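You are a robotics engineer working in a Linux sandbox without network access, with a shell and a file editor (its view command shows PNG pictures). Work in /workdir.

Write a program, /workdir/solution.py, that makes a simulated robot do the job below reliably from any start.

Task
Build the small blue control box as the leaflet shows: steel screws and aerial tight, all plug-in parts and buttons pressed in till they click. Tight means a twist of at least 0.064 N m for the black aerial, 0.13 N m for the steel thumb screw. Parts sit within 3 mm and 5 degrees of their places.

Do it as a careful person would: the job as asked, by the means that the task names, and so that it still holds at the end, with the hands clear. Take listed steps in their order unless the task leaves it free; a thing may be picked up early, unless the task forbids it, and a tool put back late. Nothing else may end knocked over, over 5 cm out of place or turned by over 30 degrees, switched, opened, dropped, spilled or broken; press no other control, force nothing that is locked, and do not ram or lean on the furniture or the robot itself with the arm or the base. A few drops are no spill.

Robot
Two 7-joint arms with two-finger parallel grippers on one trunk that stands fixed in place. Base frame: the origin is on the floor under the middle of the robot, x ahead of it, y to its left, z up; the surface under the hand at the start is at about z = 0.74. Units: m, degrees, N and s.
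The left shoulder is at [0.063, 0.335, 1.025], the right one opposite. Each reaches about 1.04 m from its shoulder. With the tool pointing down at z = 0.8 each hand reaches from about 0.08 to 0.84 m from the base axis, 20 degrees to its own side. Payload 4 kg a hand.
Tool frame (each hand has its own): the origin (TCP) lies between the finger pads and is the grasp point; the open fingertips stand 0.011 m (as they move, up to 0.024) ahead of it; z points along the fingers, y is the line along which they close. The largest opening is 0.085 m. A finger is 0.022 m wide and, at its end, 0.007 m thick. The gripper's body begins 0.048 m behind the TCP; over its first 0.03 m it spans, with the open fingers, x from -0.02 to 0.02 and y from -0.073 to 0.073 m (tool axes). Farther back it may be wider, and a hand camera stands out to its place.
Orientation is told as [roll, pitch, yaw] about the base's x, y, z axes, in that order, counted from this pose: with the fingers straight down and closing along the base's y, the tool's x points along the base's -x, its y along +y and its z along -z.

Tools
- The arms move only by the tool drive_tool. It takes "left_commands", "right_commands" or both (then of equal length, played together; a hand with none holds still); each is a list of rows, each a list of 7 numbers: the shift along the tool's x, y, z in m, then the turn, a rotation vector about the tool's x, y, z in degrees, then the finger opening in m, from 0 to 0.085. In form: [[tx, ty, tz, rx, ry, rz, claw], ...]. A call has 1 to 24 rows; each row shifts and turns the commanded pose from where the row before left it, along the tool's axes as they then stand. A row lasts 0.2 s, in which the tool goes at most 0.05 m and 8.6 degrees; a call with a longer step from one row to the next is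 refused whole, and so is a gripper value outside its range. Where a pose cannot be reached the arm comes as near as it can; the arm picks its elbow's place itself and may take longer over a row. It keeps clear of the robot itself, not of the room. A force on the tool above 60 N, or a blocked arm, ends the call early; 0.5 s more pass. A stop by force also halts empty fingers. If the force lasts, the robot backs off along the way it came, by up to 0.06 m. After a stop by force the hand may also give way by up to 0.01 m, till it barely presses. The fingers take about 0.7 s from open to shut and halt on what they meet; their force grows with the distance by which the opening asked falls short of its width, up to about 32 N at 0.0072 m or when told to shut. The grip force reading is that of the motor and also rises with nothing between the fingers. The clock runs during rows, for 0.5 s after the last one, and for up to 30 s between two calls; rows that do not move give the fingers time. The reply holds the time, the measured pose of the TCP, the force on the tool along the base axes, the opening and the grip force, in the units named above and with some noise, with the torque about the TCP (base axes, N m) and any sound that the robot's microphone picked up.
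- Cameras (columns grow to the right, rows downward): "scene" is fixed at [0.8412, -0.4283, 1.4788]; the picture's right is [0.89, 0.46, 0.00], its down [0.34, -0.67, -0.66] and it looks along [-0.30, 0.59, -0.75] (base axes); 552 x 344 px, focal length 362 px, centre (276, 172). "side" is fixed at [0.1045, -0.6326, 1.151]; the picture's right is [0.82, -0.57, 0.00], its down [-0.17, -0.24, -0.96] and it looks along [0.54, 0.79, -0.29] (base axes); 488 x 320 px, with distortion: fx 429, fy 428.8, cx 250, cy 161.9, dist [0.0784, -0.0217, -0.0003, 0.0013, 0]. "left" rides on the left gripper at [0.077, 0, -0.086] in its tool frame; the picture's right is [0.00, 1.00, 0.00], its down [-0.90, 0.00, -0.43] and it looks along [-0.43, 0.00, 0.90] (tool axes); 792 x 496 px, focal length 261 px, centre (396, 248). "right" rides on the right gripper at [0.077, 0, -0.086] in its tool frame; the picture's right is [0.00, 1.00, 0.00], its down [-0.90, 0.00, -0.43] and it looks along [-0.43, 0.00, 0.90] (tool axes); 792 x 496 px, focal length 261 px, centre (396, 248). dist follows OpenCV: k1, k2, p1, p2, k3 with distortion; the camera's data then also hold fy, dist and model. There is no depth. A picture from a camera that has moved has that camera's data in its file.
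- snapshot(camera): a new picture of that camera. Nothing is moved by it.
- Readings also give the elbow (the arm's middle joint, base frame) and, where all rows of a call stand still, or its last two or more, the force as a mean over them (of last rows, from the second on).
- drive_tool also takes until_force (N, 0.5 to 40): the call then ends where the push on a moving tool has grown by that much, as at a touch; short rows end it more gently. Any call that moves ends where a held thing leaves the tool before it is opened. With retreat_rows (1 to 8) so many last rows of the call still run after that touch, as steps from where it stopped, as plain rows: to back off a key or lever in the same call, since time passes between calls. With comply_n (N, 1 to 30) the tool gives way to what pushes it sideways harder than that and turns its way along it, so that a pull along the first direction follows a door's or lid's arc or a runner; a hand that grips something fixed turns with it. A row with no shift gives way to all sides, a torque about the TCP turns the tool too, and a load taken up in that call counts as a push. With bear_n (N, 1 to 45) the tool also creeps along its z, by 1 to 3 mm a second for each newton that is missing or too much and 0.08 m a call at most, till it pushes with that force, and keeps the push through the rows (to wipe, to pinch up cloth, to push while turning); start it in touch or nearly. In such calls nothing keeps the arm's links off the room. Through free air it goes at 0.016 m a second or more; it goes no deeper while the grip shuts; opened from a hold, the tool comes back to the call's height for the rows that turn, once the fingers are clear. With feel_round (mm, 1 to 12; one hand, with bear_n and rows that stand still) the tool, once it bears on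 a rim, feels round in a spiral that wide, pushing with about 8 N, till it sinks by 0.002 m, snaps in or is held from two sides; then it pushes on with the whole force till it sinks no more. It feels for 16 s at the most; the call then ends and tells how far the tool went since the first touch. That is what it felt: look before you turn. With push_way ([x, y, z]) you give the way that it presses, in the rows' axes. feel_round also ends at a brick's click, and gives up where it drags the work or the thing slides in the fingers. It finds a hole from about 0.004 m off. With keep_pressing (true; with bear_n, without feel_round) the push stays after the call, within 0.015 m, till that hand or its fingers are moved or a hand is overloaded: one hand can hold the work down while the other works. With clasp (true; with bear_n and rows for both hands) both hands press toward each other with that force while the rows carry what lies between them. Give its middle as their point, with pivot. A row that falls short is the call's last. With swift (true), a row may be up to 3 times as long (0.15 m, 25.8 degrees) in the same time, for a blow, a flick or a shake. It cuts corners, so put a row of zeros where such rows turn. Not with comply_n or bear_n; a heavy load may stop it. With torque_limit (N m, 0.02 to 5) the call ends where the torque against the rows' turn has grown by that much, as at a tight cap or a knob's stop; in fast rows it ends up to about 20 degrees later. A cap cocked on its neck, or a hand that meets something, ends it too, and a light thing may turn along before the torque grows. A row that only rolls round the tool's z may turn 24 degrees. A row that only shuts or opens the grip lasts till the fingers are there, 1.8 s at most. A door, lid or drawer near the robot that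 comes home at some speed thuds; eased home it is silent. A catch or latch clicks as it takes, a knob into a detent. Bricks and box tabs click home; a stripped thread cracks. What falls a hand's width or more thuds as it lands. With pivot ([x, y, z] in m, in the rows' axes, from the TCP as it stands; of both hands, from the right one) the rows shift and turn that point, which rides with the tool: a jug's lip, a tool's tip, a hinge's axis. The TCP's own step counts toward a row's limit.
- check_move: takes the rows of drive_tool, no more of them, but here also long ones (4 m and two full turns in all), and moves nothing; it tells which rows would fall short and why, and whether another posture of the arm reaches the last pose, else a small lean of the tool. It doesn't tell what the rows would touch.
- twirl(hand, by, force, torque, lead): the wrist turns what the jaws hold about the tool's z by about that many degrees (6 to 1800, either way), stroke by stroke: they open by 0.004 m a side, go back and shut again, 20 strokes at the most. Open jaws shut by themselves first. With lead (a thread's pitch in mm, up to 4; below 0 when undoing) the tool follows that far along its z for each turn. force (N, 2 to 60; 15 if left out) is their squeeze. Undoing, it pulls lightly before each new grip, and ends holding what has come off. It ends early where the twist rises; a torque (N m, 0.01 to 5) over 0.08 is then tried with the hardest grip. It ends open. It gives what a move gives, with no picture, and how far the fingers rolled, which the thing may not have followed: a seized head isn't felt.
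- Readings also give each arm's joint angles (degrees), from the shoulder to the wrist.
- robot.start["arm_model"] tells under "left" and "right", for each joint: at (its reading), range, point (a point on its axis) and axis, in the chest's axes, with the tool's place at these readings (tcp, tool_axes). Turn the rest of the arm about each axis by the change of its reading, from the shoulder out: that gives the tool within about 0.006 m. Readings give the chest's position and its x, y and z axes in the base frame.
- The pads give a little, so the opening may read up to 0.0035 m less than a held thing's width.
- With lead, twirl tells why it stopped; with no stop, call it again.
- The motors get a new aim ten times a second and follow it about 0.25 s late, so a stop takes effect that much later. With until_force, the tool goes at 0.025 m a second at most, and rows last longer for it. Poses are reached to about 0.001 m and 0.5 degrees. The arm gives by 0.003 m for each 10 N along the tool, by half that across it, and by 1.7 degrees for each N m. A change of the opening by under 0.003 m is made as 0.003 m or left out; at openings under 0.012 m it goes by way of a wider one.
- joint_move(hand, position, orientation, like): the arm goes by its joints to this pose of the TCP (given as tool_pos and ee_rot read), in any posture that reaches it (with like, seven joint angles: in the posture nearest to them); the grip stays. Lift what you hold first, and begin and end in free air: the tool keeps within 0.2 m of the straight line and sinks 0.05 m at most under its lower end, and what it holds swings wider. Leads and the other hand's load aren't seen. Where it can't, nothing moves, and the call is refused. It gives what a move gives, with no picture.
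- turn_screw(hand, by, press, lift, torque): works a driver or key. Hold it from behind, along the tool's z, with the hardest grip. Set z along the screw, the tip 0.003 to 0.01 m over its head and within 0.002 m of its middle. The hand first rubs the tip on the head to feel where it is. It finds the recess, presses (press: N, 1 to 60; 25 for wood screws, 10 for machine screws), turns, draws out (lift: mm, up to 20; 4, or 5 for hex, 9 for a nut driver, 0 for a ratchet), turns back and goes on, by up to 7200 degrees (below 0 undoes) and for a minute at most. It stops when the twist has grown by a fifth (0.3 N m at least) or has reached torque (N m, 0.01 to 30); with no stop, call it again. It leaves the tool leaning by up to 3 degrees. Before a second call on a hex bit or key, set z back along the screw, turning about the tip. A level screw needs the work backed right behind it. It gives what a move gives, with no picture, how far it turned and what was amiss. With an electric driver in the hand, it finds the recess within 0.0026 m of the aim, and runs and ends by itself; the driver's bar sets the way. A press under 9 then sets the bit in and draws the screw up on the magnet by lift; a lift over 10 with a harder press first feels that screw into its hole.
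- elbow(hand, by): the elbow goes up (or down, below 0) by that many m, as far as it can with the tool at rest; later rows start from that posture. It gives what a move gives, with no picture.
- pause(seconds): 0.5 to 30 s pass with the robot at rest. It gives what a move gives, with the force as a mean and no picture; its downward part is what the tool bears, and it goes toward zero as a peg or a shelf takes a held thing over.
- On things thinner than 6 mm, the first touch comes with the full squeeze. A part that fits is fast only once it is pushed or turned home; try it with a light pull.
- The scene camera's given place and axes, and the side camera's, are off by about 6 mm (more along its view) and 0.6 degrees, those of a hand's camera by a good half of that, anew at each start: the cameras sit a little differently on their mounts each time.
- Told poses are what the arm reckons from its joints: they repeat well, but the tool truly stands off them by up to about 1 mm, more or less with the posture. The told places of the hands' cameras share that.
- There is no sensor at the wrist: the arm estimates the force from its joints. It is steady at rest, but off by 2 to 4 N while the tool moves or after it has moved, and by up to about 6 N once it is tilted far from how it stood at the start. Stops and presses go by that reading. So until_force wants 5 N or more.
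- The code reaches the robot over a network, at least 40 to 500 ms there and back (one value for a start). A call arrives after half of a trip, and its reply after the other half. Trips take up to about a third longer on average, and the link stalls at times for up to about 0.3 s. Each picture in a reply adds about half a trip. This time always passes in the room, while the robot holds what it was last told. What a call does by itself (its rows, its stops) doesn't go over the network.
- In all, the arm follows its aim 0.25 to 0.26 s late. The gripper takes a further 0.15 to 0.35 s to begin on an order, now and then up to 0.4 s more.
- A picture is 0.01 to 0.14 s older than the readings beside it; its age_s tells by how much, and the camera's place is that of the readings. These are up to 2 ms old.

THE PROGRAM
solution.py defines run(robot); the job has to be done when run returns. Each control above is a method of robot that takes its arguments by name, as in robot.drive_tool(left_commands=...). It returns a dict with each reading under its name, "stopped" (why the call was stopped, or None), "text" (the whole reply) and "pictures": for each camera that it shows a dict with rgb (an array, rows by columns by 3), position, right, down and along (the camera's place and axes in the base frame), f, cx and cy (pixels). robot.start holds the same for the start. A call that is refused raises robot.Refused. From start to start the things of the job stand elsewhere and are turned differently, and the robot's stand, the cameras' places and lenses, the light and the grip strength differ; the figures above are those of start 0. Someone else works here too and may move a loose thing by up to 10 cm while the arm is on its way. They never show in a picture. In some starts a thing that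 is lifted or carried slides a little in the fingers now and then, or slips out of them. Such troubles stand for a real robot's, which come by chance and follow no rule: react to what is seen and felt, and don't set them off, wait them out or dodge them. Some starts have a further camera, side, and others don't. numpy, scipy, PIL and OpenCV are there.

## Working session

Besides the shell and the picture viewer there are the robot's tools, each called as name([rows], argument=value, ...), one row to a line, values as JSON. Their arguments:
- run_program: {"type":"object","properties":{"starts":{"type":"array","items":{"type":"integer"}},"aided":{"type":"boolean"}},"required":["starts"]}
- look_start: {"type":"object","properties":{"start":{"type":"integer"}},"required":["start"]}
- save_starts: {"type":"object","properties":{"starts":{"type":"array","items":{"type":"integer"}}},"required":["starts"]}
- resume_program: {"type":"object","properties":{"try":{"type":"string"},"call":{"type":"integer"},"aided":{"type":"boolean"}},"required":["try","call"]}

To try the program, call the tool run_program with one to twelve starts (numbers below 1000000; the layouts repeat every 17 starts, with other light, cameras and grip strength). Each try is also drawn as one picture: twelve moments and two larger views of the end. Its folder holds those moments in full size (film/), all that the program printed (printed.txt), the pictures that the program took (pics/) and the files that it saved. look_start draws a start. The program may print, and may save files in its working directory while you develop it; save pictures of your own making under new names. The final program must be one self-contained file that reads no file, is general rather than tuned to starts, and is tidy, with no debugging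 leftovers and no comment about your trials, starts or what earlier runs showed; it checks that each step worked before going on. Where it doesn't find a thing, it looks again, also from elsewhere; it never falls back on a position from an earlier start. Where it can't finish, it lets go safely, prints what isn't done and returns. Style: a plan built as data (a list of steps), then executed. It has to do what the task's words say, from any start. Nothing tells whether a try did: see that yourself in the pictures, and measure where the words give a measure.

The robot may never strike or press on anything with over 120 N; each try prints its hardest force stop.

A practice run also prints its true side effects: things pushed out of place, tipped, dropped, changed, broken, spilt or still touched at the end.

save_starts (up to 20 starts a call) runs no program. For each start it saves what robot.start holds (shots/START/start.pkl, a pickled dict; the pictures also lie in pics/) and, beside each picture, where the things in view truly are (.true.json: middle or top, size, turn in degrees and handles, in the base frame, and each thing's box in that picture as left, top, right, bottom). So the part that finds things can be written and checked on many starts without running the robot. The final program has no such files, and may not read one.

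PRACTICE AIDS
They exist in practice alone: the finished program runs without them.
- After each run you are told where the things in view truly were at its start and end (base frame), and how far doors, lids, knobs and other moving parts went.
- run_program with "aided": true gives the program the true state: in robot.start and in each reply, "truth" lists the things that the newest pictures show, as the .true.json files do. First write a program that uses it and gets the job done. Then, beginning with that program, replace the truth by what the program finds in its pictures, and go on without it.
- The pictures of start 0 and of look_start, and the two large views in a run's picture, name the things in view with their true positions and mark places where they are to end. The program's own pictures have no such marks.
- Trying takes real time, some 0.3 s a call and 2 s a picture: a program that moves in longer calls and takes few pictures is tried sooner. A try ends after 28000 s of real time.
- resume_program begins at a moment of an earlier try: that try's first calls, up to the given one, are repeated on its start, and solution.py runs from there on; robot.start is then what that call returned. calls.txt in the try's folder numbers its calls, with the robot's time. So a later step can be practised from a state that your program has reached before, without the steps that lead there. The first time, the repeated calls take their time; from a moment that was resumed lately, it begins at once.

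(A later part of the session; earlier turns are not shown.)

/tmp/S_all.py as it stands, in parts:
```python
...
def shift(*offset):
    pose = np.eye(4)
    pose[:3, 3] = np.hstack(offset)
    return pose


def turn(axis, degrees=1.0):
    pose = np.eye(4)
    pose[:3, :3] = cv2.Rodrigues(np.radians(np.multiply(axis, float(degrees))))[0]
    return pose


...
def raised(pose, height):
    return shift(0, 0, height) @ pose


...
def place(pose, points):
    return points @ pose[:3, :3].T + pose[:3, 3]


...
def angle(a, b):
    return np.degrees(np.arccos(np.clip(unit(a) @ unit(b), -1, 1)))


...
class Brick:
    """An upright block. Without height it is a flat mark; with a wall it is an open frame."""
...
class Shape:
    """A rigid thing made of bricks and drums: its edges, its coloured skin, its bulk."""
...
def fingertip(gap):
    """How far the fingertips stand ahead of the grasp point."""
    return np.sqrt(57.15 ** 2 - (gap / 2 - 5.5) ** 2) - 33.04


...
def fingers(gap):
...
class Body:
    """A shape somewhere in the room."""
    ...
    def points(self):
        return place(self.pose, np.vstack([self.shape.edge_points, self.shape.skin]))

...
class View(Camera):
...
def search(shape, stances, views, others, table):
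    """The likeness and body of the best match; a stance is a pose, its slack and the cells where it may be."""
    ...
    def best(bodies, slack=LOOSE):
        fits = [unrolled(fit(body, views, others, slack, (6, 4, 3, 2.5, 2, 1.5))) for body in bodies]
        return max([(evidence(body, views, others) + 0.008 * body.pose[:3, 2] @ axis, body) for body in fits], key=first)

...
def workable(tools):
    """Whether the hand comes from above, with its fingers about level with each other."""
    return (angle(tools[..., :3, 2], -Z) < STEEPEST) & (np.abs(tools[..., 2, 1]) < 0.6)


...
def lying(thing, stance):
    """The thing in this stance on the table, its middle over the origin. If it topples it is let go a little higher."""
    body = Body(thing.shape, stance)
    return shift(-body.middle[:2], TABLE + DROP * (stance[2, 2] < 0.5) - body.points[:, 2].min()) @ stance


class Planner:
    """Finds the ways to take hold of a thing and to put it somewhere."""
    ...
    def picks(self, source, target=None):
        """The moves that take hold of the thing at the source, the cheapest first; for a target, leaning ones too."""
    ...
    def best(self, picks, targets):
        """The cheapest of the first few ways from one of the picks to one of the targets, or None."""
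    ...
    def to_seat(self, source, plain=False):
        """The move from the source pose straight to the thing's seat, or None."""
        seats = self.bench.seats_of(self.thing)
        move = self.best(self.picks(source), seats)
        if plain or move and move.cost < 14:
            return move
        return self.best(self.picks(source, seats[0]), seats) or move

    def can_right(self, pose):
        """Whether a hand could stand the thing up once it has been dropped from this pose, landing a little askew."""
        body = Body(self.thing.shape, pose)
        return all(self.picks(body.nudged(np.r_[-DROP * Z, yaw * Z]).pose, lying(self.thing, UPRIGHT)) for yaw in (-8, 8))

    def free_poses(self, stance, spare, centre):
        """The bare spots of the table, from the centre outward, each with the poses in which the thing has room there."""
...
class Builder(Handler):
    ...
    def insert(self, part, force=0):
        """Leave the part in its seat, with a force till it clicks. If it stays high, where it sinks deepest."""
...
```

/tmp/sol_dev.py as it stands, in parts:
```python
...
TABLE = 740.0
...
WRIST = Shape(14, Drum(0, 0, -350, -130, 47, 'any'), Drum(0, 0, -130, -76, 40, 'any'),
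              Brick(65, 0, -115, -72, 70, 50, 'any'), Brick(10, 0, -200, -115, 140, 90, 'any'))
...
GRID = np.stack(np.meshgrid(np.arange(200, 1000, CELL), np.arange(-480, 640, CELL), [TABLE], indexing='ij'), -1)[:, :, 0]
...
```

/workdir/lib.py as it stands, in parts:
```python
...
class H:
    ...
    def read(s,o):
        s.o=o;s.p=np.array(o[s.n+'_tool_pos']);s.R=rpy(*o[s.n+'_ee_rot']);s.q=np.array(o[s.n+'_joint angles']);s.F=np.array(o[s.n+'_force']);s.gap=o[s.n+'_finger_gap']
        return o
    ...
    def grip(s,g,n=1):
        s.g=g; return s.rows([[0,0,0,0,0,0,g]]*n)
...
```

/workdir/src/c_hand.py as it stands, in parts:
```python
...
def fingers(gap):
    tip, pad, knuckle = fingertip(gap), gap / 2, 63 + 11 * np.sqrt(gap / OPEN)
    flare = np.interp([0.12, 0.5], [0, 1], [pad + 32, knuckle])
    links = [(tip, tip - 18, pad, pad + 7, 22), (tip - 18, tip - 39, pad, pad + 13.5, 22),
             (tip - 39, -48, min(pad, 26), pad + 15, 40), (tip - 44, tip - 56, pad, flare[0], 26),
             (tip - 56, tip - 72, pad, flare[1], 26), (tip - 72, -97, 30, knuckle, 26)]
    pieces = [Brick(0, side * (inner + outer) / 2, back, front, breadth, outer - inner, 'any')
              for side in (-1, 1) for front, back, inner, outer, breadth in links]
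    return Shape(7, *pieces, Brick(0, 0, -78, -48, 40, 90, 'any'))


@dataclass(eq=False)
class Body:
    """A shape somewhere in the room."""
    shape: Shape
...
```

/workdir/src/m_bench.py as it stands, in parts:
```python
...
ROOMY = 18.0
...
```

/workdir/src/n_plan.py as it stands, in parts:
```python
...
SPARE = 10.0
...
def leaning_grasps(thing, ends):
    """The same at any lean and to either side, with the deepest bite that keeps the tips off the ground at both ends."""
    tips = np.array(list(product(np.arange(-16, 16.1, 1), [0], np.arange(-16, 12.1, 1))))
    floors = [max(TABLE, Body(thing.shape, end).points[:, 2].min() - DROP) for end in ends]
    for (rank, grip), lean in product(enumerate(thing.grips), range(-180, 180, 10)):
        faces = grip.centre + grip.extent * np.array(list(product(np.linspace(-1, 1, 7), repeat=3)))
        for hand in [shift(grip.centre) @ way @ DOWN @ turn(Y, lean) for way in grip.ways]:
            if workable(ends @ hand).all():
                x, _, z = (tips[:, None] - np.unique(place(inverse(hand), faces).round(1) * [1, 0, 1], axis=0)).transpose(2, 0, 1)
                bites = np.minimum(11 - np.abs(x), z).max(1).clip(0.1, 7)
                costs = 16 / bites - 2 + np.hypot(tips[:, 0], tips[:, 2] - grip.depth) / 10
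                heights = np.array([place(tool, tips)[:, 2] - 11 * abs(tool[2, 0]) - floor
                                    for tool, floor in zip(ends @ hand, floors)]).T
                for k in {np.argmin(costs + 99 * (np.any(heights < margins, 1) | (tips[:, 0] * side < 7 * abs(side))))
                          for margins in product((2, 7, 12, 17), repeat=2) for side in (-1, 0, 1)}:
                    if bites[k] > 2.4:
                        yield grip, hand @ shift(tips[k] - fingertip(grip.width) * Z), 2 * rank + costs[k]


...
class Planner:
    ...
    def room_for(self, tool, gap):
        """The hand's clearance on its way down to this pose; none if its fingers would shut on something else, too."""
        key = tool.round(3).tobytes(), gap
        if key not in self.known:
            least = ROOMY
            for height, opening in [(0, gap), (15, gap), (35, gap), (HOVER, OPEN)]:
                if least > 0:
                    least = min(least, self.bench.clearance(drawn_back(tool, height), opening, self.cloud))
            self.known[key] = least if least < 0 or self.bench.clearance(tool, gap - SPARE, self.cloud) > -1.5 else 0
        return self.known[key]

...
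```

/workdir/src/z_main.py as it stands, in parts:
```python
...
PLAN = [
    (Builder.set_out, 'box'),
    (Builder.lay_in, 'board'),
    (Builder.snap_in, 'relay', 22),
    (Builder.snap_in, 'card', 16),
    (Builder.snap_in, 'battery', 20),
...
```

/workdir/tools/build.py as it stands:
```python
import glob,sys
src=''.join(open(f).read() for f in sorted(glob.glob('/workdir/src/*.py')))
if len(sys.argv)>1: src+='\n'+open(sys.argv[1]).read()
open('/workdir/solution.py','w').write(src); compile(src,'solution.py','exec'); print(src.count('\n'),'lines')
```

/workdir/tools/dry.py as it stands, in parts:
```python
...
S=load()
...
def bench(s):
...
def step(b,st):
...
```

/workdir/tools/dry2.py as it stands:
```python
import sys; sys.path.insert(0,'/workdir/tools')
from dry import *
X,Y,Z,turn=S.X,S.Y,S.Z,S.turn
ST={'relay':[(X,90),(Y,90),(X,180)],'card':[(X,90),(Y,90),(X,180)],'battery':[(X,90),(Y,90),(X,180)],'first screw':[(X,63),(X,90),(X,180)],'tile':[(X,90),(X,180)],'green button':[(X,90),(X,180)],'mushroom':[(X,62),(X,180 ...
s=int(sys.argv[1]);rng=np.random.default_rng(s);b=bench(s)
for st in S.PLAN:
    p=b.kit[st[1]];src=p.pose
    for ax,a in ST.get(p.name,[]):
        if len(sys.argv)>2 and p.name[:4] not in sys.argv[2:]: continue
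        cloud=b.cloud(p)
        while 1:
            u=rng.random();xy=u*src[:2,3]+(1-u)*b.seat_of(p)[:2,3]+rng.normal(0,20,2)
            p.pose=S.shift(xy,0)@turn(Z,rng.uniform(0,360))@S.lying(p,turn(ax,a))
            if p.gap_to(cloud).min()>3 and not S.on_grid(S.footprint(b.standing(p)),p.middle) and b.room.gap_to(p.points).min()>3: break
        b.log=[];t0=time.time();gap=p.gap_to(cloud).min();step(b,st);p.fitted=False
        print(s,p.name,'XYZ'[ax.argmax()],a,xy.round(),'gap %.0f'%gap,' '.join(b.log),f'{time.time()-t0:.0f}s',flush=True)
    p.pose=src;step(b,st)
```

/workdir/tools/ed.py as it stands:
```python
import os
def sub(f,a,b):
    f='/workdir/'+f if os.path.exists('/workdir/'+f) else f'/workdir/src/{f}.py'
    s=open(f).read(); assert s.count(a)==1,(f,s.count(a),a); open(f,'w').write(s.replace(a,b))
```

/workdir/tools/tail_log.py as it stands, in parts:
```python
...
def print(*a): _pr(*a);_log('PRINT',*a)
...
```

```bash
cd /workdir; cat > /tmp/e.py <<'E'
import sys; sys.path.insert(0,'/workdir/tools')
from ed import sub
sub('n_plan','''        every = slice(None, None, max(3, spare // 5))
        spots = GRID[every, every, :2][elbow_room[every, every] > spare]
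''','''        spots = GRID[::3, ::3, :2][elbow_room[::3, ::3] > spare]
''')
sub('n_plan','''        tried = []
''','''        picks, tried = [move for move in picks if workable(stance @ move.grasp)], []
''')
E
python3 /tmp/e.py; timeout 570 python3 tools/dry2.py 32 > /tmp/d0.txt 2>&1 & sleep 2; timeout 570 python3 tools/dry2.py 26 > /tmp/d1.txt 2>&1; wait; cat /tmp/d0.txt /tmp/d1.txt | sed -e 's/turn-. //g' -e 's/ \[[0-9. -]*\] gap/ gap/' -e 's/put\[[0-9. -]*\]/put-/g' -e 's/[a-z]*://g' | cut -c1-150
```

```text
32 relay X 90 gap 10 r2/0>0c15 put-t90 r1/40>50c24 43s
32 relay Y 90 gap 49 r0/40>50c17 1s
32 relay X 180 gap 18 l0/40>50c16 put-t90 r0/40>50c17 36s
32 card X 90 gap 8 l0/50>40c16 1s
32 card Y 90 gap 8 l1/0>0c7 put-t90 l1/40>50c20 26s
32 card X 180 gap 4 r1/40>50c19 put-t90 l1/40>50c25 27s
32 battery X 90 gap 27 l2/0>0c8 put-t90 r1/40>50c19 put-t0 r0c8 56s
32 battery Y 90 gap 7 l0/10>10c6 put-t90 l0/40>50c22 31s
32 battery X 180 gap 4 r0/40>50c17 put-t90 l0/40>50c22 29s
32 first screw X 63 gap 37 l0/13>50c14 4s
32 first screw X 90 gap 42 l1/0>0c6 put-t90 r0/40>50c22 28s
32 first screw X 180 gap 15 l0/40>50c21 put-t90 l0/40>50c19 110s
32 tile X 90 gap 5 l1/20>20c12 put-t90 r1/40>50c18 put-t0 l0c7 24s
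32 tile X 180 gap 4 l0/40>50c23 put-t90 l0/50>40c25 18s
32 green button X 90 gap 78 r0/42>50c23 2s
32 green button X 180 gap 60 r0/40>50c16 put-t90 r0/40>50c20 105s
26 relay X 90 gap 42 r2/0>0c7 put-t90 r1/40>50c27 26s
26 relay Y 90 gap 26 l0/40>50c19 2s
26 relay X 180 gap 3 l0/40>50c18 put-t90 l0/40>50c19 9s
26 card X 90 gap 10 l2/0>0c11 put-t90 r0/50>40c33 15s
26 card Y 90 gap 22 l1/0>0c6 put-t90 l1/40>50c25 20s
26 card X 180 gap 14 l1/40>50c21 put-t90 l1/50>40c24 35s
26 battery X 90 gap 62 l2/0>0c7 put-t90 l1/50>40c23 put-t0 r0c10 16s
26 battery Y 90 gap 50 l0/10>10c6 put-t90 r0/40>50c23 16s
26 battery X 180 gap 64 r0/40>50c16 put-t90 r0/40>50c22 20s
26 first screw X 63 gap 40 r0/23>40c14 8s
26 first screw X 90 gap 6 l1/40>50c20 put-t90 r0/40>50c20 11s
26 first screw X 180 gap 41 l0/40>52c22 put-t90 l0/40>50c20 125s
26 tile X 90 gap 34 l1/40>50c19 put-t0 l0c7 6s
26 tile X 180 gap 6 r0/50>40c25 put-t90 l0/0>0c3 put-t90 l0/0>0c3 put-t90 l0/0>0c3 put-t90 l0/0>0c3 put-t90 FAIL(no hand can bring the tile to its sea
26 green button X 90 gap 43 r0/40>50c17 3s
26 green button X 180 gap 50 l0/50>40c18 put-t90 l0/40>50c17 45s
26 mushroom X 62 gap 32 r0/22>40c10 6s
```

```bash
cd /workdir; grep "tile X 180" /tmp/d1.txt | cut -c1-400; cat > /tmp/a.py <<'E'
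import sys; sys.path.insert(0,'/workdir/tools')
from dry import *
import re
xy=[float(x) for x in re.search(r'tile X 180 \[(.*?)\]',open('/tmp/d1.txt').read())[1].split()]
for yaw in range(0,90,20):
    b=bench(26)
    for st in S.PLAN[:8]: step(b,st)
    p=b.kit['tile'];p.pose=S.shift(xy,0)@S.turn(S.Z,yaw)@S.lying(p,S.turn(S.X,180));b.log=[]
    step(b,S.PLAN[8]);print(yaw,b.log[:5],flush=True)
    if 'FAIL' in b.log[-1]:
        p.fitted=False;p.pose=b.move.target;p.pose=S.raised(p.pose,S.TABLE-p.points[:,2].min());pl=S.Planner(b,p);print(np.round(p.pose,2),pl.can_right(b.move.target))
        pk=pl.picks(p.pose,S.lying(p,S.UPRIGHT));print([(m.arm.side,round(m.cost),round(S.angle(m.grasp[:3,2],-S.Z))) for m in pk])
        for k,(spot,poses) in enumerate(pl.free_poses(S.UPRIGHT,20,S.HUB)):
            if k%25==0: print(spot,len(poses),sum(pl.to_seat(q,plain=True) is not None for q in poses),pl.best(pk,list(poses)) is not None if len(poses) else '')
            if k>130: break
        break
E
timeout 570 python3 /tmp/a.py | cut -c1-250
```

```text
26 tile X 180 [464.  66.] gap 6 tile:r0/50>40c25 put[420.  60.]t90 tile:l0/0>0c3 put[420.  60.]t90 tile:l0/0>0c3 put[420.  60.]t90 tile:l0/0>0c3 put[420.  60.]t90 tile:l0/0>0c3 put[420.  60.]t90 FAIL(no hand can bring the tile to its seat) 81s
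0 ['tile:r0/40>50c25', 'put[420.  60.]t90', 'tile:l0/0>0c3', 'put[420.  60.]t90', 'tile:l0/0>0c3']
[[  0.    0.    1.  420.5]
 [  0.    1.    0.   60. ]
 [ -1.    0.    0.  753. ]
 [  0.    0.    0.    1. ]] True
[('left', 14, 50), ('right', 15, 50)]
[452.  60.] 0 0 
[416.  84.] 24 24 False
[452. 120.] 0 0 
[428. -12.] 24 24 False
[404. 132.] 24 24 False
[404. 144.] 24 24 False
```

```bash
cd /workdir; cat > /tmp/e.py <<'E'
import sys; sys.path.insert(0,'/workdir/tools')
from ed import sub
sub('c_hand','''    return Shape(7, *pieces, Brick(0, 0, -78, -48, 40, 90, 'any'))
''','''    return Shape(7, *pieces, Brick(0, 0, -78, -48, 40, 90, 'any'))


def off_table(tool, gap):
    return all(place(tool, shape.edge_points)[:, 2].min() > TABLE + 1.5 for shape in (fingers(round(gap)), WRIST))
''')
sub('m_bench','''        least = ROOMY
        for body in [Body(fingers(round(gap)), tool), Body(WRIST, tool)] + ([load] if load else []):
            hull = place(body.pose, body.shape.edge_points)
            if body is not load and hull[:, 2].min() < TABLE + 1.5:
                return -1.0
''','''        if not off_table(tool, gap):
            return -1.0
        least = ROOMY
        for body in [Body(fingers(round(gap)), tool), Body(WRIST, tool)] + ([load] if load else []):
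            hull = place(body.pose, body.shape.edge_points)
''')
sub('n_plan','''                    if bites[k] > 2.4:
                        yield grip, hand @ shift(tips[k] - fingertip(grip.width) * Z), 2 * rank + costs[k]
''','''                    grasp = hand @ shift(tips[k] - fingertip(grip.width) * Z)
                    if bites[k] > 2.4 and all(off_table(tool, grip.width + SPARE) for tool in ends @ grasp):
                        yield grip, grasp, 2 * rank + costs[k]
''')
E
python3 /tmp/e.py; timeout 570 python3 /tmp/a.py | cut -c1-250
```

```text
0 ['tile:r0/40>50c17', 'put[428.  -8.]t90', 'tile:l0/40>50c17', 'put[440.  60.]t0', 'tile:r0c11']
20 ['tile:r0/40>50c17', 'put[428.  -8.]t90', 'tile:l0/40>50c17', 'put[440.  60.]t0', 'tile:r0c11']
40 ['tile:l0/50>40c18', 'put[426.   7.]t90', 'tile:r0/50>40c14', 'put[440.  60.]t0', 'tile:r0c12']
60 ['tile:l0/50>40c19', 'put[426.   7.]t90', 'tile:r0/50>40c14', 'put[440.  60.]t0', 'tile:r0c12']
80 ['tile:r1/40>50c19', 'put[428.  -8.]t90', 'tile:l1/40>50c34']
```

```bash
cd /workdir; python3 tools/build.py tools/tail_log.py; (for s in 21 27; do timeout 900 python3 tools/dry2.py $s; done > /tmp/d0.txt 2>&1 &) ; sleep 3; (python3 tools/dry.py 19 20 22 28 31 32 > /tmp/d2.txt 2>&1; timeout 1200 python3 tools/dry2.py 23 > /tmp/d1.txt 2>&1 &) ; sleep 330; cat /tmp/d2.txt | sed -e 's/turn-. //g' -e 's/[a-z]*:[lr][0-9]c[0-9] //g' | cut -c1-200
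```

```text
1978 lines
19 [674. 164.] batt:l0/10>10c10 lid:l0/10>10c5 whit:l0/10>10c5 blac:r0/10>10c5 33s
20 [684.  19.] put[656.  12.]t0 mush:r0/10>10c4 39s
22 [676.  19.] put[656.  12.]t0 firs:l0/10>10c5 tile:l0/20>20c10 mush:r0/20>20c5 aeri:l0/10>10c5 44s
28 [571.  70.] batt:l3/20>20c16 put[452. 108.]t0 blac:l0/10>10c5 23s
31 [643. 198.] batt:l0c10 lid:l0/20>20c7 firs:l0/10>10c5 30s
32 [711.  99.] put[668.  84.]t0 lid:l0/30>30c13 tile:l0/10>10c12 aeri:l0/10>10c5 43s
```

```bash
sleep 500; cat /tmp/d0.txt /tmp/d1.txt | grep -c . ; cat /tmp/d0.txt /tmp/d1.txt | grep -e FAIL -e Error | sed -e 's/turn-. //g' -e 's/put\[[0-9. -]*\]/put-/g' -e 's/[a-z]*://g' | cut -c1-170; pgrep -f dry2 | wc -l
```

```text
57
0
```

run_program(starts=[78,83,84,85,86,87,88,89,90,91,92,93], aided=true)

```text
start 78: the program ran to its end; ended at 1830 s after 666 calls; force stops 0; side effects: none; picture: runs/042_start78/film.png
truly, at the start (base frame, m): blue control box middle [0.579, 0.074, 0.762], turned -177.0 degrees; circuit board middle [0.408, 0.246, 0.761], turned 159.0 degrees; blue box lid middle [0.614, -0.228, 0.756], turned -159.0 degrees; orange relay middle [0.425, 0.336, 0.753], turned 122.0 degrees; radio card middle [0.703, 0.291, 0.759], turned -117.0 degrees; battery pack middle [0.712, 0.095, 0.754], turned 6.0 degrees; steel thumb screw middle [0.554, 0.219, 0.752], turned 99.0 degrees; steel thumb screw middle [0.676, 0.38, 0.752], turned -88.0 degrees; marker tile middle [0.356, -0.051, 0.747], turned -25.0 degrees; green run button middle [0.337, -0.098, 0.747], turned -80.0 degrees; white home button middle [0.455, 0.063, 0.747], turned -62.0 degrees; black grip button middle [0.452, 0.115, 0.747], turned -62.0 degrees; red stop mushroom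 middle [0.626, -0.099, 0.754], turned 53.0 degrees; black aerial middle [0.702, 0.198, 0.791], turned -117.0 degrees; board rest middle [0.441, 0.217, 0.746], turned -76.0 degrees; small parts holder middle [0.708, 0.257, 0.751], turned -117.0 degrees
truly, at the end (base frame, m): blue control box middle [0.58, 0.072, 0.762], turned 177.0 degrees; circuit board middle [0.564, 0.077, 0.762], turned 176.0 degrees; blue box lid middle [0.58, 0.072, 0.794], turned 177.0 degrees; orange relay middle [0.539, 0.086, 0.77], turned 176.0 degrees; battery pack middle [0.631, 0.063, 0.76], turned -3.0 degrees; steel thumb screw middle [0.651, 0.112, 0.79], turned 67.0 degrees; steel thumb screw middle [0.508, 0.032, 0.79], turned -168.0 degrees; marker tile middle [0.542, 0.058, 0.796], turned 177.0 degrees; green run button middle [0.613, 0.098, 0.8], turned -54.0 degrees; white home button middle [0.569, 0.101, 0.8], turned -66.0 degrees; black grip button middle [0.525, 0.103, 0.8], turned -66.0 degrees; red stop mushroom middle [0.582, 0.054, 0.816], turned 65.0 degrees; black aerial middle [0.637, 0.032, 0.829], turned -134.0 degrees; board rest middle [0.441, 0.217, 0.746], turned -76.0 degrees; marker plate middle [0.495, -0.502, 0.774], turned -90.0 degrees; gripper motor middle [0.525, -0.42, 0.764], turned -82.0 degrees
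relay: the relay slipped out of the fingers

start 83: the program ran to its end; ended at 2277 s after 899 calls; force stops 0; side effects: none; picture: runs/042_start83/film.png
truly, at the start (base frame, m): blue control box middle [0.711, 0.1, 0.762], turned -4.0 degrees; circuit board middle [0.457, 0.223, 0.75], turned 12.0 degrees; blue box lid middle [0.745, -0.087, 0.756], turned -107.0 degrees; orange relay middle [0.465, 0.066, 0.753], turned 153.0 degrees; radio card middle [0.74, 0.309, 0.759], turned -93.0 degrees; battery pack middle [0.667, 0.341, 0.754], turned 86.0 degrees; steel thumb screw middle [0.766, 0.424, 0.752], turned -125.0 degrees; steel thumb screw middle [0.632, 0.383, 0.752], turned 46.0 degrees; marker tile middle [0.681, 0.207, 0.747], turned -44.0 degrees; green run button middle [0.473, 0.133, 0.747], turned -126.0 degrees; white home button middle [0.448, -0.145, 0.747], turned 90.0 degrees; black grip button middle [0.567, -0.127, 0.747], turned 13.0 degrees; red stop mushroom middle [0.561, -0.074, 0.754], turned 90.0 degrees; black aerial middle [0.777, 0.223, 0.791], turned -93.0 degrees; board rest middle [0.58, 0.275, 0.746], turned -90.0 degrees; brass pinion middle [0.575, -0.295, 0.75], turned -90.0 degrees
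truly, at the end (base frame, m): blue control box middle [0.624, 0.102, 0.762], turned 56.0 degrees; circuit board middle [0.637, 0.114, 0.762], turned 56.0 degrees; blue box lid middle [0.625, 0.102, 0.794], turned 55.0 degrees; orange relay middle [0.658, 0.13, 0.77], turned -124.0 degrees; radio card middle [0.614, 0.124, 0.769], turned -125.0 degrees; battery pack middle [0.59, 0.063, 0.76], turned 56.0 degrees; steel thumb screw middle [0.627, 0.184, 0.79], turned -176.0 degrees; steel thumb screw middle [0.622, 0.021, 0.79], turned -14.0 degrees; marker tile middle [0.632, 0.142, 0.796], turned 56.0 degrees; green run button middle [0.629, 0.06, 0.8], turned -131.0 degrees; white home button middle [0.654, 0.096, 0.8], turned 115.0 degrees; black grip button middle [0.679, 0.133, 0.8], turned 39.0 degrees; red stop mushroom middle [0.607, 0.109, 0.816], turned 100.0 degrees; black aerial middle [0.561, 0.073, 0.829], turned -107.0 degrees; marker plate middle [0.545, -0.452, 0.774], turned -90.0 degrees; marker plate holder middle [0.545, -0.452, 0.747], turned -90.0 degrees
box: the box slipped out of the fingers
relay: the relay slipped out of the fingers
tile: the fingers did not close on the tile

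start 84: the program ran to its end; ended at 1472 s after 671 calls; force stops 0; side effects: none; picture: runs/042_start84/film.png
truly, at the start (base frame, m): blue control box middle [0.604, 0.07, 0.762], turned -86.0 degrees; circuit board middle [0.469, 0.081, 0.75], turned -116.0 degrees; blue box lid middle [0.685, -0.21, 0.756], turned -85.0 degrees; orange relay middle [0.466, 0.26, 0.753], turned 137.0 degrees; radio card middle [0.686, 0.291, 0.759], turned -84.0 degrees; battery pack middle [0.565, 0.288, 0.754], turned 106.0 degrees; steel thumb screw middle [0.788, 0.308, 0.752], turned 47.0 degrees; steel thumb screw middle [0.669, -0.053, 0.752], turned -168.0 degrees; marker tile middle [0.473, -0.004, 0.747], turned -67.0 degrees; green run button middle [0.723, 0.115, 0.747], turned -110.0 degrees; white home button middle [0.52, -0.091, 0.747], turned -60.0 degrees; black grip button middle [0.581, -0.162, 0.747], turned 22.0 degrees; red stop mushroom middle [0.513, -0.221, 0.754], turned 167.0 degrees; black aerial middle [0.737, 0.212, 0.791], turned -84.0 degrees; board rest middle [0.53, 0.225, 0.746], turned -90.0 degrees; small parts holder middle [0.709, 0.265, 0.751], turned -84.0 degrees
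truly, at the end (base frame, m): blue control box middle [0.605, 0.07, 0.762], turned -86.0 degrees; circuit board middle [0.602, 0.053, 0.762], turned -86.0 degrees; blue box lid middle [0.685, -0.21, 0.756], turned -85.0 degrees; orange relay middle [0.596, 0.028, 0.77], turned 95.0 degrees; radio card middle [0.627, 0.059, 0.769], turned -86.0 degrees; battery pack middle [0.609, 0.122, 0.764], turned 93.0 degrees; steel thumb screw middle [0.788, 0.308, 0.752], turned 47.0 degrees; steel thumb screw middle [0.669, -0.053, 0.752], turned -168.0 degrees; marker tile middle [0.473, -0.004, 0.747], turned -67.0 degrees; green run button middle [0.723, 0.115, 0.747], turned -110.0 degrees; white home button middle [0.52, -0.091, 0.747], turned -60.0 degrees; black grip button middle [0.581, -0.162, 0.747], turned 22.0 degrees; red stop mushroom middle [0.513, -0.221, 0.754], turned 167.0 degrees; black aerial middle [0.737, 0.212, 0.791], turned -84.0 degrees; marker plate middle [0.495, -0.502, 0.774], turned -90.0 degrees; gripper motor middle [0.525, -0.42, 0.764], turned -82.0 degrees
battery: the battery slid far in the fingers
battery: the battery slipped out of the fingers
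battery: no hand can come down on the battery
battery: no hand can come down on the battery
battery: no hand can come down on the battery
battery: no hand can come down on the battery
battery: no hand can come down on the battery
battery: no hand can come down on the battery
battery: no hand can come down on the battery
battery: no hand can come down on the battery
battery: no hand can come down on the battery
battery: no hand can come down on the battery
Not done: battery, lid, first screw, second screw, tile, green button, white button, black button, mushroom, aerial

start 85: the program ran to its end; ended at 2010 s after 735 calls; force stops 0; side effects: none; picture: runs/042_start85/film.png
truly, at the start (base frame, m): blue control box middle [0.6, 0.059, 0.762], turned -88.0 degrees; circuit board middle [0.435, 0.255, 0.75], turned 138.0 degrees; blue box lid middle [0.622, -0.136, 0.756], turned -91.0 degrees; orange relay middle [0.408, 0.013, 0.753], turned -117.0 degrees; radio card middle [0.694, 0.285, 0.759], turned -95.0 degrees; battery pack middle [0.455, 0.112, 0.754], turned -77.0 degrees; steel thumb screw middle [0.522, 0.33, 0.752], turned -149.0 degrees; steel thumb screw middle [0.633, 0.369, 0.752], turned 15.0 degrees; marker tile middle [0.737, 0.082, 0.747], turned -90.0 degrees; green run button middle [0.515, -0.066, 0.747], turned -106.0 degrees; white home button middle [0.695, -0.023, 0.747], turned -151.0 degrees; black grip button middle [0.459, 0.172, 0.747], turned -23.0 degrees; red stop mushroom middle [0.495, 0.015, 0.754], turned -73.0 degrees; black aerial middle [0.729, 0.199, 0.791], turned -95.0 degrees; board rest middle [0.53, 0.225, 0.746], turned -90.0 degrees; small parts holder middle [0.712, 0.256,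 0.751], turned -95.0 degrees
truly, at the end (base frame, m): blue control box middle [0.587, 0.063, 0.762], turned -98.0 degrees; circuit board middle [0.581, 0.047, 0.762], turned -98.0 degrees; blue box lid middle [0.587, 0.063, 0.794], turned -98.0 degrees; orange relay middle [0.569, 0.023, 0.77], turned -98.0 degrees; radio card middle [0.606, 0.047, 0.769], turned -98.0 degrees; battery pack middle [0.6, 0.113, 0.76], turned -98.0 degrees; steel thumb screw middle [0.552, 0.137, 0.79], turned 160.0 degrees; steel thumb screw middle [0.621, -0.012, 0.79], turned -7.0 degrees; marker tile middle [0.598, 0.024, 0.796], turned -98.0 degrees; green run button middle [0.563, 0.098, 0.8], turned -99.0 degrees; white home button middle [0.558, 0.054, 0.8], turned -144.0 degrees; black grip button middle [0.552, 0.011, 0.8], turned -34.0 degrees; red stop mushroom middle [0.605, 0.064, 0.816], turned -66.0 degrees; black aerial middle [0.631, 0.117, 0.829], turned -96.0 degrees; gripper motor middle [0.525, -0.42, 0.764], turned -82.0 degrees; brass pinion middle [0.525, -0.345, 0.75], turned -90.0 degrees
board: the board slipped out of the fingers

start 86: the program ran to its end; ended at 1534 s after 626 calls; force stops 0; side effects: none; picture: runs/042_start86/film.png
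truly, at the start (base frame, m): blue control box middle [0.605, 0.06, 0.762], turned -90.0 degrees; circuit board middle [0.529, 0.217, 0.762], turned 23.0 degrees; blue box lid middle [0.426, 0.027, 0.756], turned -8.0 degrees; orange relay middle [0.421, 0.245, 0.753], turned -136.0 degrees; radio card middle [0.659, 0.277, 0.759], turned -93.0 degrees; battery pack middle [0.793, 0.343, 0.754], turned -57.0 degrees; steel thumb screw middle [0.733, -0.005, 0.752], turned 22.0 degrees; steel thumb screw middle [0.756, 0.186, 0.752], turned 105.0 degrees; marker tile middle [0.714, 0.06, 0.747], turned -78.0 degrees; green run button middle [0.728, 0.12, 0.747], turned 91.0 degrees; white home button middle [0.687, -0.076, 0.747], turned -67.0 degrees; black grip button middle [0.505, -0.151, 0.747], turned 5.0 degrees; red stop mushroom middle [0.416, -0.114, 0.754], turned -26.0 degrees; black aerial middle [0.696, 0.192, 0.791], turned -93.0 degrees; board rest middle [0.501, 0.231, 0.746], turned -113.0 degrees; small parts holder middle [0.678, 0.248, 0.751], turned -93.0 degrees
truly, at the end (base frame, m): blue control box middle [0.589, 0.067, 0.762], turned -98.0 degrees; circuit board middle [0.583, 0.051, 0.762], turned -98.0 degrees; blue box lid middle [0.589, 0.067, 0.794], turned -98.0 degrees; orange relay middle [0.571, 0.028, 0.77], turned -98.0 degrees; radio card middle [0.608, 0.052, 0.769], turned -98.0 degrees; battery pack middle [0.602, 0.118, 0.76], turned -98.0 degrees; steel thumb screw middle [0.622, -0.008, 0.79], turned -16.0 degrees; steel thumb screw middle [0.555, 0.141, 0.79], turned 70.0 degrees; marker tile middle [0.6, 0.028, 0.796], turned -98.0 degrees; green run button middle [0.566, 0.103, 0.8], turned 83.0 degrees; white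 home button middle [0.56, 0.059, 0.8], turned -45.0 degrees; black grip button middle [0.553, 0.016, 0.8], turned 27.0 degrees; red stop mushroom middle [0.608, 0.069, 0.816], turned -4.0 degrees; black aerial middle [0.633, 0.121, 0.829], turned -95.0 degrees; marker plate middle [0.495, -0.502, 0.774], turned -90.0 degrees; gripper motor middle [0.525, -0.42, 0.764], turned -82.0 degrees

start 87: the program ran to its end; ended at 1562 s after 604 calls; force stops 0; side effects: none; picture: runs/042_start87/film.png
truly, at the start (base frame, m): blue control box middle [0.674, 0.165, 0.762], turned -94.0 degrees; circuit board middle [0.513, 0.162, 0.75], turned -65.0 degrees; blue box lid middle [0.711, -0.026, 0.756], turned -80.0 degrees; orange relay middle [0.523, 0.263, 0.753], turned -112.0 degrees; radio card middle [0.733, 0.379, 0.759], turned -101.0 degrees; battery pack middle [0.794, 0.165, 0.754], turned -26.0 degrees; steel thumb screw middle [0.582, 0.471, 0.752], turned -127.0 degrees; steel thumb screw middle [0.554, 0.388, 0.752], turned -83.0 degrees; marker tile middle [0.609, -0.123, 0.747], turned -133.0 degrees; green run button middle [0.555, -0.013, 0.747], turned 30.0 degrees; white home button middle [0.786, 0.221, 0.747], turned 98.0 degrees; black grip button middle [0.767, -0.165, 0.747], turned -34.0 degrees; red stop mushroom middle [0.475, -0.127, 0.754], turned -11.0 degrees; black aerial middle [0.759, 0.29, 0.791], turned -101.0 degrees; board rest middle [0.58, 0.325, 0.746], turned -90.0 degrees; brass pinion middle [0.575, -0.245, 0.75], turned -90.0 degrees
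truly, at the end (base frame, m): blue control box middle [0.67, 0.172, 0.762], turned -98.0 degrees; circuit board middle [0.664, 0.156, 0.762], turned -98.0 degrees; blue box lid middle [0.67, 0.172, 0.794], turned -98.0 degrees; orange relay middle [0.652, 0.133, 0.77], turned -98.0 degrees; radio card middle [0.689, 0.157, 0.769], turned -98.0 degrees; battery pack middle [0.683, 0.222, 0.76], turned -98.0 degrees; steel thumb screw middle [0.703, 0.097, 0.79], turned -150.0 degrees; steel thumb screw middle [0.636, 0.246, 0.79], turned -137.0 degrees; marker tile middle [0.68, 0.133, 0.796], turned -98.0 degrees; green run button middle [0.647, 0.207, 0.8], turned 52.0 degrees; white home button middle [0.64, 0.164, 0.8], turned 90.0 degrees; black grip button middle [0.634, 0.12, 0.8], turned -12.0 degrees; red stop mushroom middle [0.688, 0.173, 0.816], turned 23.0 degrees; black aerial middle [0.714, 0.226, 0.829], turned -107.0 degrees; marker plate middle [0.545, -0.402, 0.774], turned -90.0 degrees; marker plate holder middle [0.545, -0.402, 0.747], turned -90.0 degrees

start 88: the program ran to its end; ended at 1660 s after 684 calls; force stops 0; side effects: none; picture: runs/042_start88/film.png
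truly, at the start (base frame, m): blue control box middle [0.684, 0.019, 0.762], turned 176.0 degrees; circuit board middle [0.406, 0.214, 0.75], turned -94.0 degrees; blue box lid middle [0.495, -0.195, 0.756], turned -6.0 degrees; orange relay middle [0.537, 0.037, 0.753], turned -31.0 degrees; radio card middle [0.645, 0.283, 0.759], turned -116.0 degrees; battery pack middle [0.468, 0.318, 0.754], turned -136.0 degrees; steel thumb screw middle [0.739, 0.368, 0.752], turned 24.0 degrees; steel thumb screw middle [0.477, 0.107, 0.752], turned 180.0 degrees; marker tile middle [0.483, -0.037, 0.747], turned -103.0 degrees; green run button middle [0.496, -0.095, 0.747], turned -97.0 degrees; white home button middle [0.413, 0.031, 0.747], turned 11.0 degrees; black grip button middle [0.674, 0.119, 0.747], turned 94.0 degrees; red stop mushroom middle [0.661, -0.113, 0.754], turned -84.0 degrees; black aerial middle [0.647, 0.19, 0.791], turned -116.0 degrees; brass pinion middle [0.525, -0.345, 0.75], turned -90.0 degrees; toothed jaw middle [0.601, -0.357, 0.773], turned -85.0 degrees
truly, at the end (base frame, m): blue control box middle [0.65, 0.015, 0.762], turned -93.0 degrees; circuit board middle [0.646, -0.001, 0.762], turned -93.0 degrees; blue box lid middle [0.651, 0.015, 0.794], turned -93.0 degrees; orange relay middle [0.636, -0.025, 0.77], turned -93.0 degrees; radio card middle [0.671, 0.002, 0.769], turned -93.0 degrees; battery pack middle [0.659, 0.067, 0.76], turned -94.0 degrees; steel thumb screw middle [0.69, -0.056, 0.79], turned -68.0 degrees; steel thumb screw middle [0.611, 0.087, 0.79], turned 149.0 degrees; marker tile middle [0.664, -0.023, 0.796], turned -93.0 degrees; green run button middle [0.625, 0.049, 0.8], turned -70.0 degrees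; white home button middle [0.622, 0.005, 0.8], turned 24.0 degrees; black grip button middle [0.619, -0.039, 0.8], turned 91.0 degrees; red stop mushroom middle [0.669, 0.018, 0.816], turned -73.0 degrees; black aerial middle [0.69, 0.073, 0.829], turned -119.0 degrees; gripper motor middle [0.525, -0.42, 0.764], turned -82.0 degrees; brass pinion middle [0.525, -0.345, 0.75], turned -90.0 degrees
battery: the fingers did not close on the battery

start 89: the program ran to its end; ended at 2246 s after 909 calls; force stops 0; side effects: none; picture: runs/042_start89/film.png
truly, at the start (base frame, m): blue control box middle [0.738, 0.147, 0.762], turned 89.0 degrees; circuit board middle [0.521, 0.254, 0.75], turned -39.0 degrees; blue box lid middle [0.775, -0.075, 0.756], turned -73.0 degrees; orange relay middle [0.611, 0.121, 0.753], turned 127.0 degrees; radio card middle [0.773, 0.414, 0.759], turned -101.0 degrees; battery pack middle [0.656, 0.442, 0.754], turned -31.0 degrees; steel thumb screw middle [0.569, 0.117, 0.752], turned 55.0 degrees; steel thumb screw middle [0.742, 0.263, 0.752], turned 126.0 degrees; marker tile middle [0.583, 0.007, 0.747], turned -153.0 degrees; green run button middle [0.506, -0.087, 0.747], turned -177.0 degrees; white home button middle [0.614, 0.234, 0.747], turned -23.0 degrees; black grip button middle [0.556, 0.064, 0.747], turned -158.0 degrees; red stop mushroom middle [0.616, -0.179, 0.754], turned -118.0 degrees; black aerial middle [0.798, 0.324, 0.791], turned -101.0 degrees; brass pinion middle [0.625, -0.245, 0.75], turned -90.0 degrees; gripper motor middle [0.625, -0.32, 0.764], turned -82.0 degrees
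truly, at the end (base frame, m): blue control box middle [0.445, 0.068, 0.762], turned 76.0 degrees; circuit board middle [0.453, 0.082, 0.762], turned 76.0 degrees; blue box lid middle [0.445, 0.067, 0.794], turned 76.0 degrees; orange relay middle [0.467, 0.105, 0.77], turned 76.0 degrees; radio card middle [0.428, 0.085, 0.769], turned -105.0 degrees; battery pack middle [0.427, 0.019, 0.76], turned -104.0 degrees; steel thumb screw middle [0.419, 0.145, 0.79], turned -124.0 degrees; steel thumb screw middle [0.472, -0.01, 0.79], turned 49.0 degrees; marker tile middle [0.439, 0.107, 0.796], turned 76.0 degrees; green run button middle [0.465, 0.03, 0.8], turned -176.0 degrees; white home button middle [0.475, 0.072, 0.8], turned -48.0 degrees; black grip button middle [0.486, 0.115, 0.8], turned -157.0 degrees; red stop mushroom middle [0.427, 0.068, 0.816], turned -91.0 degrees; black aerial middle [0.396, 0.018, 0.829], turned -144.0 degrees; marker plate middle [0.595, -0.402, 0.774], turned -90.0 degrees; marker plate holder middle [0.595, -0.402, 0.747], turned -90.0 degrees
box: the box slid far in the fingers
board: the fingers did not close on the board
first screw: the first screw slipped out of the fingers
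first screw: the fingers did not close on the first screw

start 90: the program ran to its end; ended at 1641 s after 687 calls; force stops 0; side effects: none; picture: runs/042_start90/film.png
truly, at the start (base frame, m): blue control box middle [0.675, 0.02, 0.762], turned -81.0 degrees; circuit board middle [0.452, -0.043, 0.75], turned -124.0 degrees; blue box lid middle [0.645, -0.189, 0.756], turned -69.0 degrees; orange relay middle [0.463, 0.08, 0.753], turned 127.0 degrees; radio card middle [0.742, 0.263, 0.759], turned -85.0 degrees; battery pack middle [0.571, 0.151, 0.754], turned -26.0 degrees; steel thumb screw middle [0.648, 0.293, 0.752], turned 84.0 degrees; steel thumb screw middle [0.477, 0.231, 0.752], turned -30.0 degrees; marker tile middle [0.792, 0.028, 0.747], turned -39.0 degrees; green run button middle [0.509, -0.015, 0.747], turned -178.0 degrees; white home button middle [0.651, 0.147, 0.747], turned 5.0 degrees; black grip button middle [0.513, -0.279, 0.747], turned -91.0 degrees; red stop mushroom middle [0.786, -0.061, 0.754], turned -41.0 degrees; black aerial middle [0.791, 0.184, 0.791], turned -85.0 degrees; board rest middle [0.58, 0.225, 0.746], turned -90.0 degrees; brass pinion middle [0.575, -0.345, 0.75], turned -90.0 degrees
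truly, at the end (base frame, m): blue control box middle [0.65, 0.014, 0.762], turned -99.0 degrees; circuit board middle [0.644, -0.002, 0.762], turned -98.0 degrees; blue box lid middle [0.651, 0.014, 0.794], turned -99.0 degrees; orange relay middle [0.633, -0.025, 0.77], turned 82.0 degrees; radio card middle [0.67, -0.001, 0.769], turned -98.0 degrees; battery pack middle [0.664, 0.064, 0.76], turned -98.0 degrees; steel thumb screw middle [0.684, -0.061, 0.79], turned 14.0 degrees; steel thumb screw middle [0.617, 0.089, 0.79], turned -81.0 degrees; marker tile middle [0.661, -0.025, 0.796], turned -99.0 degrees; green run button middle [0.628, 0.05, 0.8], turned -173.0 degrees; white home button middle [0.621, 0.006, 0.8], turned -4.0 degrees; black grip button middle [0.615, -0.037, 0.8], turned -70.0 degrees; red stop mushroom middle [0.669, 0.015, 0.816], turned -35.0 degrees; black aerial middle [0.695, 0.068, 0.829], turned -89.0 degrees; marker plate middle [0.545, -0.502, 0.774], turned -90.0 degrees; gripper motor middle [0.575, -0.42, 0.764], turned -82.0 degrees
lid: the lid slipped out of the fingers

start 91: the program ran to its end; ended at 1498 s after 611 calls; force stops 0; side effects: none; picture: runs/042_start91/film.png
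truly, at the start (base frame, m): blue control box middle [0.402, 0.055, 0.762], turned -92.0 degrees; circuit board middle [0.465, 0.357, 0.75], turned -91.0 degrees; blue box lid middle [0.598, -0.229, 0.756], turned 1.0 degrees; orange relay middle [0.546, -0.044, 0.753], turned -79.0 degrees; radio card middle [0.673, 0.293, 0.759], turned -93.0 degrees; battery pack middle [0.591, 0.065, 0.754], turned -23.0 degrees; steel thumb screw middle [0.512, 0.155, 0.752], turned -95.0 degrees; steel thumb screw middle [0.462, 0.257, 0.752], turned 145.0 degrees; marker tile middle [0.601, 0.24, 0.747], turned 176.0 degrees; green run button middle [0.38, -0.197, 0.747], turned -139.0 degrees; white home button middle [0.441, -0.105, 0.747], turned 42.0 degrees; black grip button middle [0.575, -0.139, 0.747], turned 157.0 degrees; red stop mushroom middle [0.708, -0.039, 0.754], turned 158.0 degrees; black aerial middle [0.71, 0.208, 0.791], turned -93.0 degrees; board rest middle [0.53, 0.225, 0.746], turned -90.0 degrees; brass pinion middle [0.525, -0.345, 0.75], turned -90.0 degrees
truly, at the end (base frame, m): blue control box middle [0.392, 0.059, 0.762], turned -97.0 degrees; circuit board middle [0.387, 0.044, 0.762], turned -97.0 degrees; blue box lid middle [0.393, 0.06, 0.794], turned -97.0 degrees; orange relay middle [0.376, 0.02, 0.77], turned -97.0 degrees; radio card middle [0.412, 0.045, 0.769], turned -97.0 degrees; battery pack middle [0.405, 0.11, 0.76], turned -97.0 degrees; steel thumb screw middle [0.357, 0.133, 0.79], turned -144.0 degrees; steel thumb screw middle [0.427, -0.015, 0.79], turned 81.0 degrees; marker tile middle [0.404, 0.021, 0.796], turned -98.0 degrees; green run button middle [0.369, 0.095, 0.8], turned -102.0 degrees; white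 home button middle [0.363, 0.051, 0.8], turned 65.0 degrees; black grip button middle [0.358, 0.008, 0.8], turned -165.0 degrees; red stop mushroom middle [0.411, 0.061, 0.816], turned 166.0 degrees; black aerial middle [0.436, 0.115, 0.829], turned -116.0 degrees; gripper motor middle [0.525, -0.42, 0.764], turned -82.0 degrees; brass pinion middle [0.525, -0.345, 0.75], turned -90.0 degrees

start 92: the program ran to its end; ended at 1613 s after 628 calls; force stops 0; side effects: none; picture: runs/042_start92/film.png
truly, at the start (base frame, m): blue control box middle [0.697, 0.054, 0.762], turned 120.0 degrees; circuit board middle [0.422, 0.011, 0.75], turned -171.0 degrees; blue box lid middle [0.639, -0.181, 0.756], turned -68.0 degrees; orange relay middle [0.617, 0.225, 0.753], turned -15.0 degrees; radio card middle [0.719, 0.28, 0.759], turned -100.0 degrees; battery pack middle [0.424, 0.209, 0.754], turned -105.0 degrees; steel thumb screw middle [0.581, -0.04, 0.752], turned -7.0 degrees; steel thumb screw middle [0.434, 0.146, 0.752], turned 171.0 degrees; marker tile middle [0.548, 0.13, 0.747], turned 149.0 degrees; green run button middle [0.498, 0.047, 0.747], turned 104.0 degrees; white home button middle [0.553, 0.035, 0.747], turned -15.0 degrees; black grip button middle [0.446, -0.067, 0.747], turned -166.0 degrees; red stop mushroom middle [0.494, -0.145, 0.754], turned -139.0 degrees; black aerial middle [0.747, 0.191, 0.791], turned -100.0 degrees; board rest middle [0.53, 0.225, 0.746], turned -90.0 degrees; brass pinion middle [0.525, -0.345, 0.75], turned -90.0 degrees
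truly, at the end (base frame, m): blue control box middle [0.64, 0.063, 0.762], turned 67.0 degrees; circuit board middle [0.65, 0.076, 0.762], turned 67.0 degrees; blue box lid middle [0.64, 0.063, 0.794], turned 67.0 degrees; orange relay middle [0.667, 0.096, 0.77], turned -113.0 degrees; battery pack middle [0.613, 0.018, 0.76], turned -113.0 degrees; steel thumb screw middle [0.653, -0.018, 0.79], turned -41.0 degrees; steel thumb screw middle [0.626, 0.144, 0.79], turned 120.0 degrees; marker tile middle [0.64, 0.103, 0.796], turned 66.0 degrees; green run button middle [0.653, 0.023, 0.8], turned 110.0 degrees; white home button middle [0.671, 0.063, 0.8], turned -9.0 degrees; black grip button middle [0.688, 0.104, 0.8], turned -144.0 degrees; red stop mushroom middle [0.622, 0.067, 0.816], turned -117.0 degrees; black aerial middle [0.583, 0.022, 0.829], turned -119.0 degrees; marker plate middle [0.495, -0.502, 0.774], turned -90.0 degrees; gripper motor middle [0.525, -0.42, 0.764], turned -82.0 degrees; brass pinion middle [0.525, -0.345, 0.75], turned -90.0 degrees

start 93: the program ran to its end; ended at 1510 s after 627 calls; force stops 0; side effects: none; picture: runs/042_start93/film.png
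truly, at the start (base frame, m): blue control box middle [0.661, 0.059, 0.762], turned 91.0 degrees; circuit board middle [0.484, 0.293, 0.759], turned 28.0 degrees; blue box lid middle [0.692, -0.139, 0.756], turned -93.0 degrees; orange relay middle [0.582, 0.355, 0.753], turned 21.0 degrees; radio card middle [0.677, 0.301, 0.759], turned -93.0 degrees; battery pack middle [0.381, 0.248, 0.754], turned -43.0 degrees; steel thumb screw middle [0.51, 0.153, 0.752], turned 104.0 degrees; steel thumb screw middle [0.541, 0.045, 0.752], turned -10.0 degrees; marker tile middle [0.554, -0.115, 0.747], turned -119.0 degrees; green run button middle [0.549, -0.205, 0.747], turned 131.0 degrees; white home button middle [0.524, -0.041, 0.747], turned 3.0 degrees; black grip button middle [0.382, 0.001, 0.747], turned -179.0 degrees; red stop mushroom middle [0.434, -0.082, 0.754], turned -118.0 degrees; black aerial middle [0.715, 0.216, 0.791], turned -93.0 degrees; board rest middle [0.51, 0.245, 0.746], turned -100.0 degrees; brass pinion middle [0.525, -0.345, 0.75], turned -90.0 degrees
truly, at the end (base frame, m): blue control box middle [0.643, 0.063, 0.762], turned 66.0 degrees; circuit board middle [0.653, 0.077, 0.762], turned 66.0 degrees; blue box lid middle [0.643, 0.064, 0.794], turned 66.0 degrees; orange relay middle [0.671, 0.096, 0.77], turned 66.0 degrees; radio card middle [0.629, 0.083, 0.769], turned -114.0 degrees; battery pack middle [0.617, 0.018, 0.76], turned -114.0 degrees; steel thumb screw middle [0.631, 0.144, 0.79], turned 53.0 degrees; steel thumb screw middle [0.656, -0.018, 0.79], turned -60.0 degrees; marker tile middle [0.644, 0.104, 0.796], turned 66.0 degrees; green run button middle [0.656, 0.023, 0.8], turned 152.0 degrees; white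 home button middle [0.674, 0.063, 0.8], turned 24.0 degrees; black grip button middle [0.692, 0.104, 0.8], turned -159.0 degrees; red stop mushroom middle [0.625, 0.067, 0.816], turned -98.0 degrees; black aerial middle [0.586, 0.024, 0.829], turned -113.0 degrees; marker plate middle [0.495, -0.502, 0.774], turned -90.0 degrees; gripper motor middle [0.525, -0.42, 0.764], turned -82.0 degrees
```

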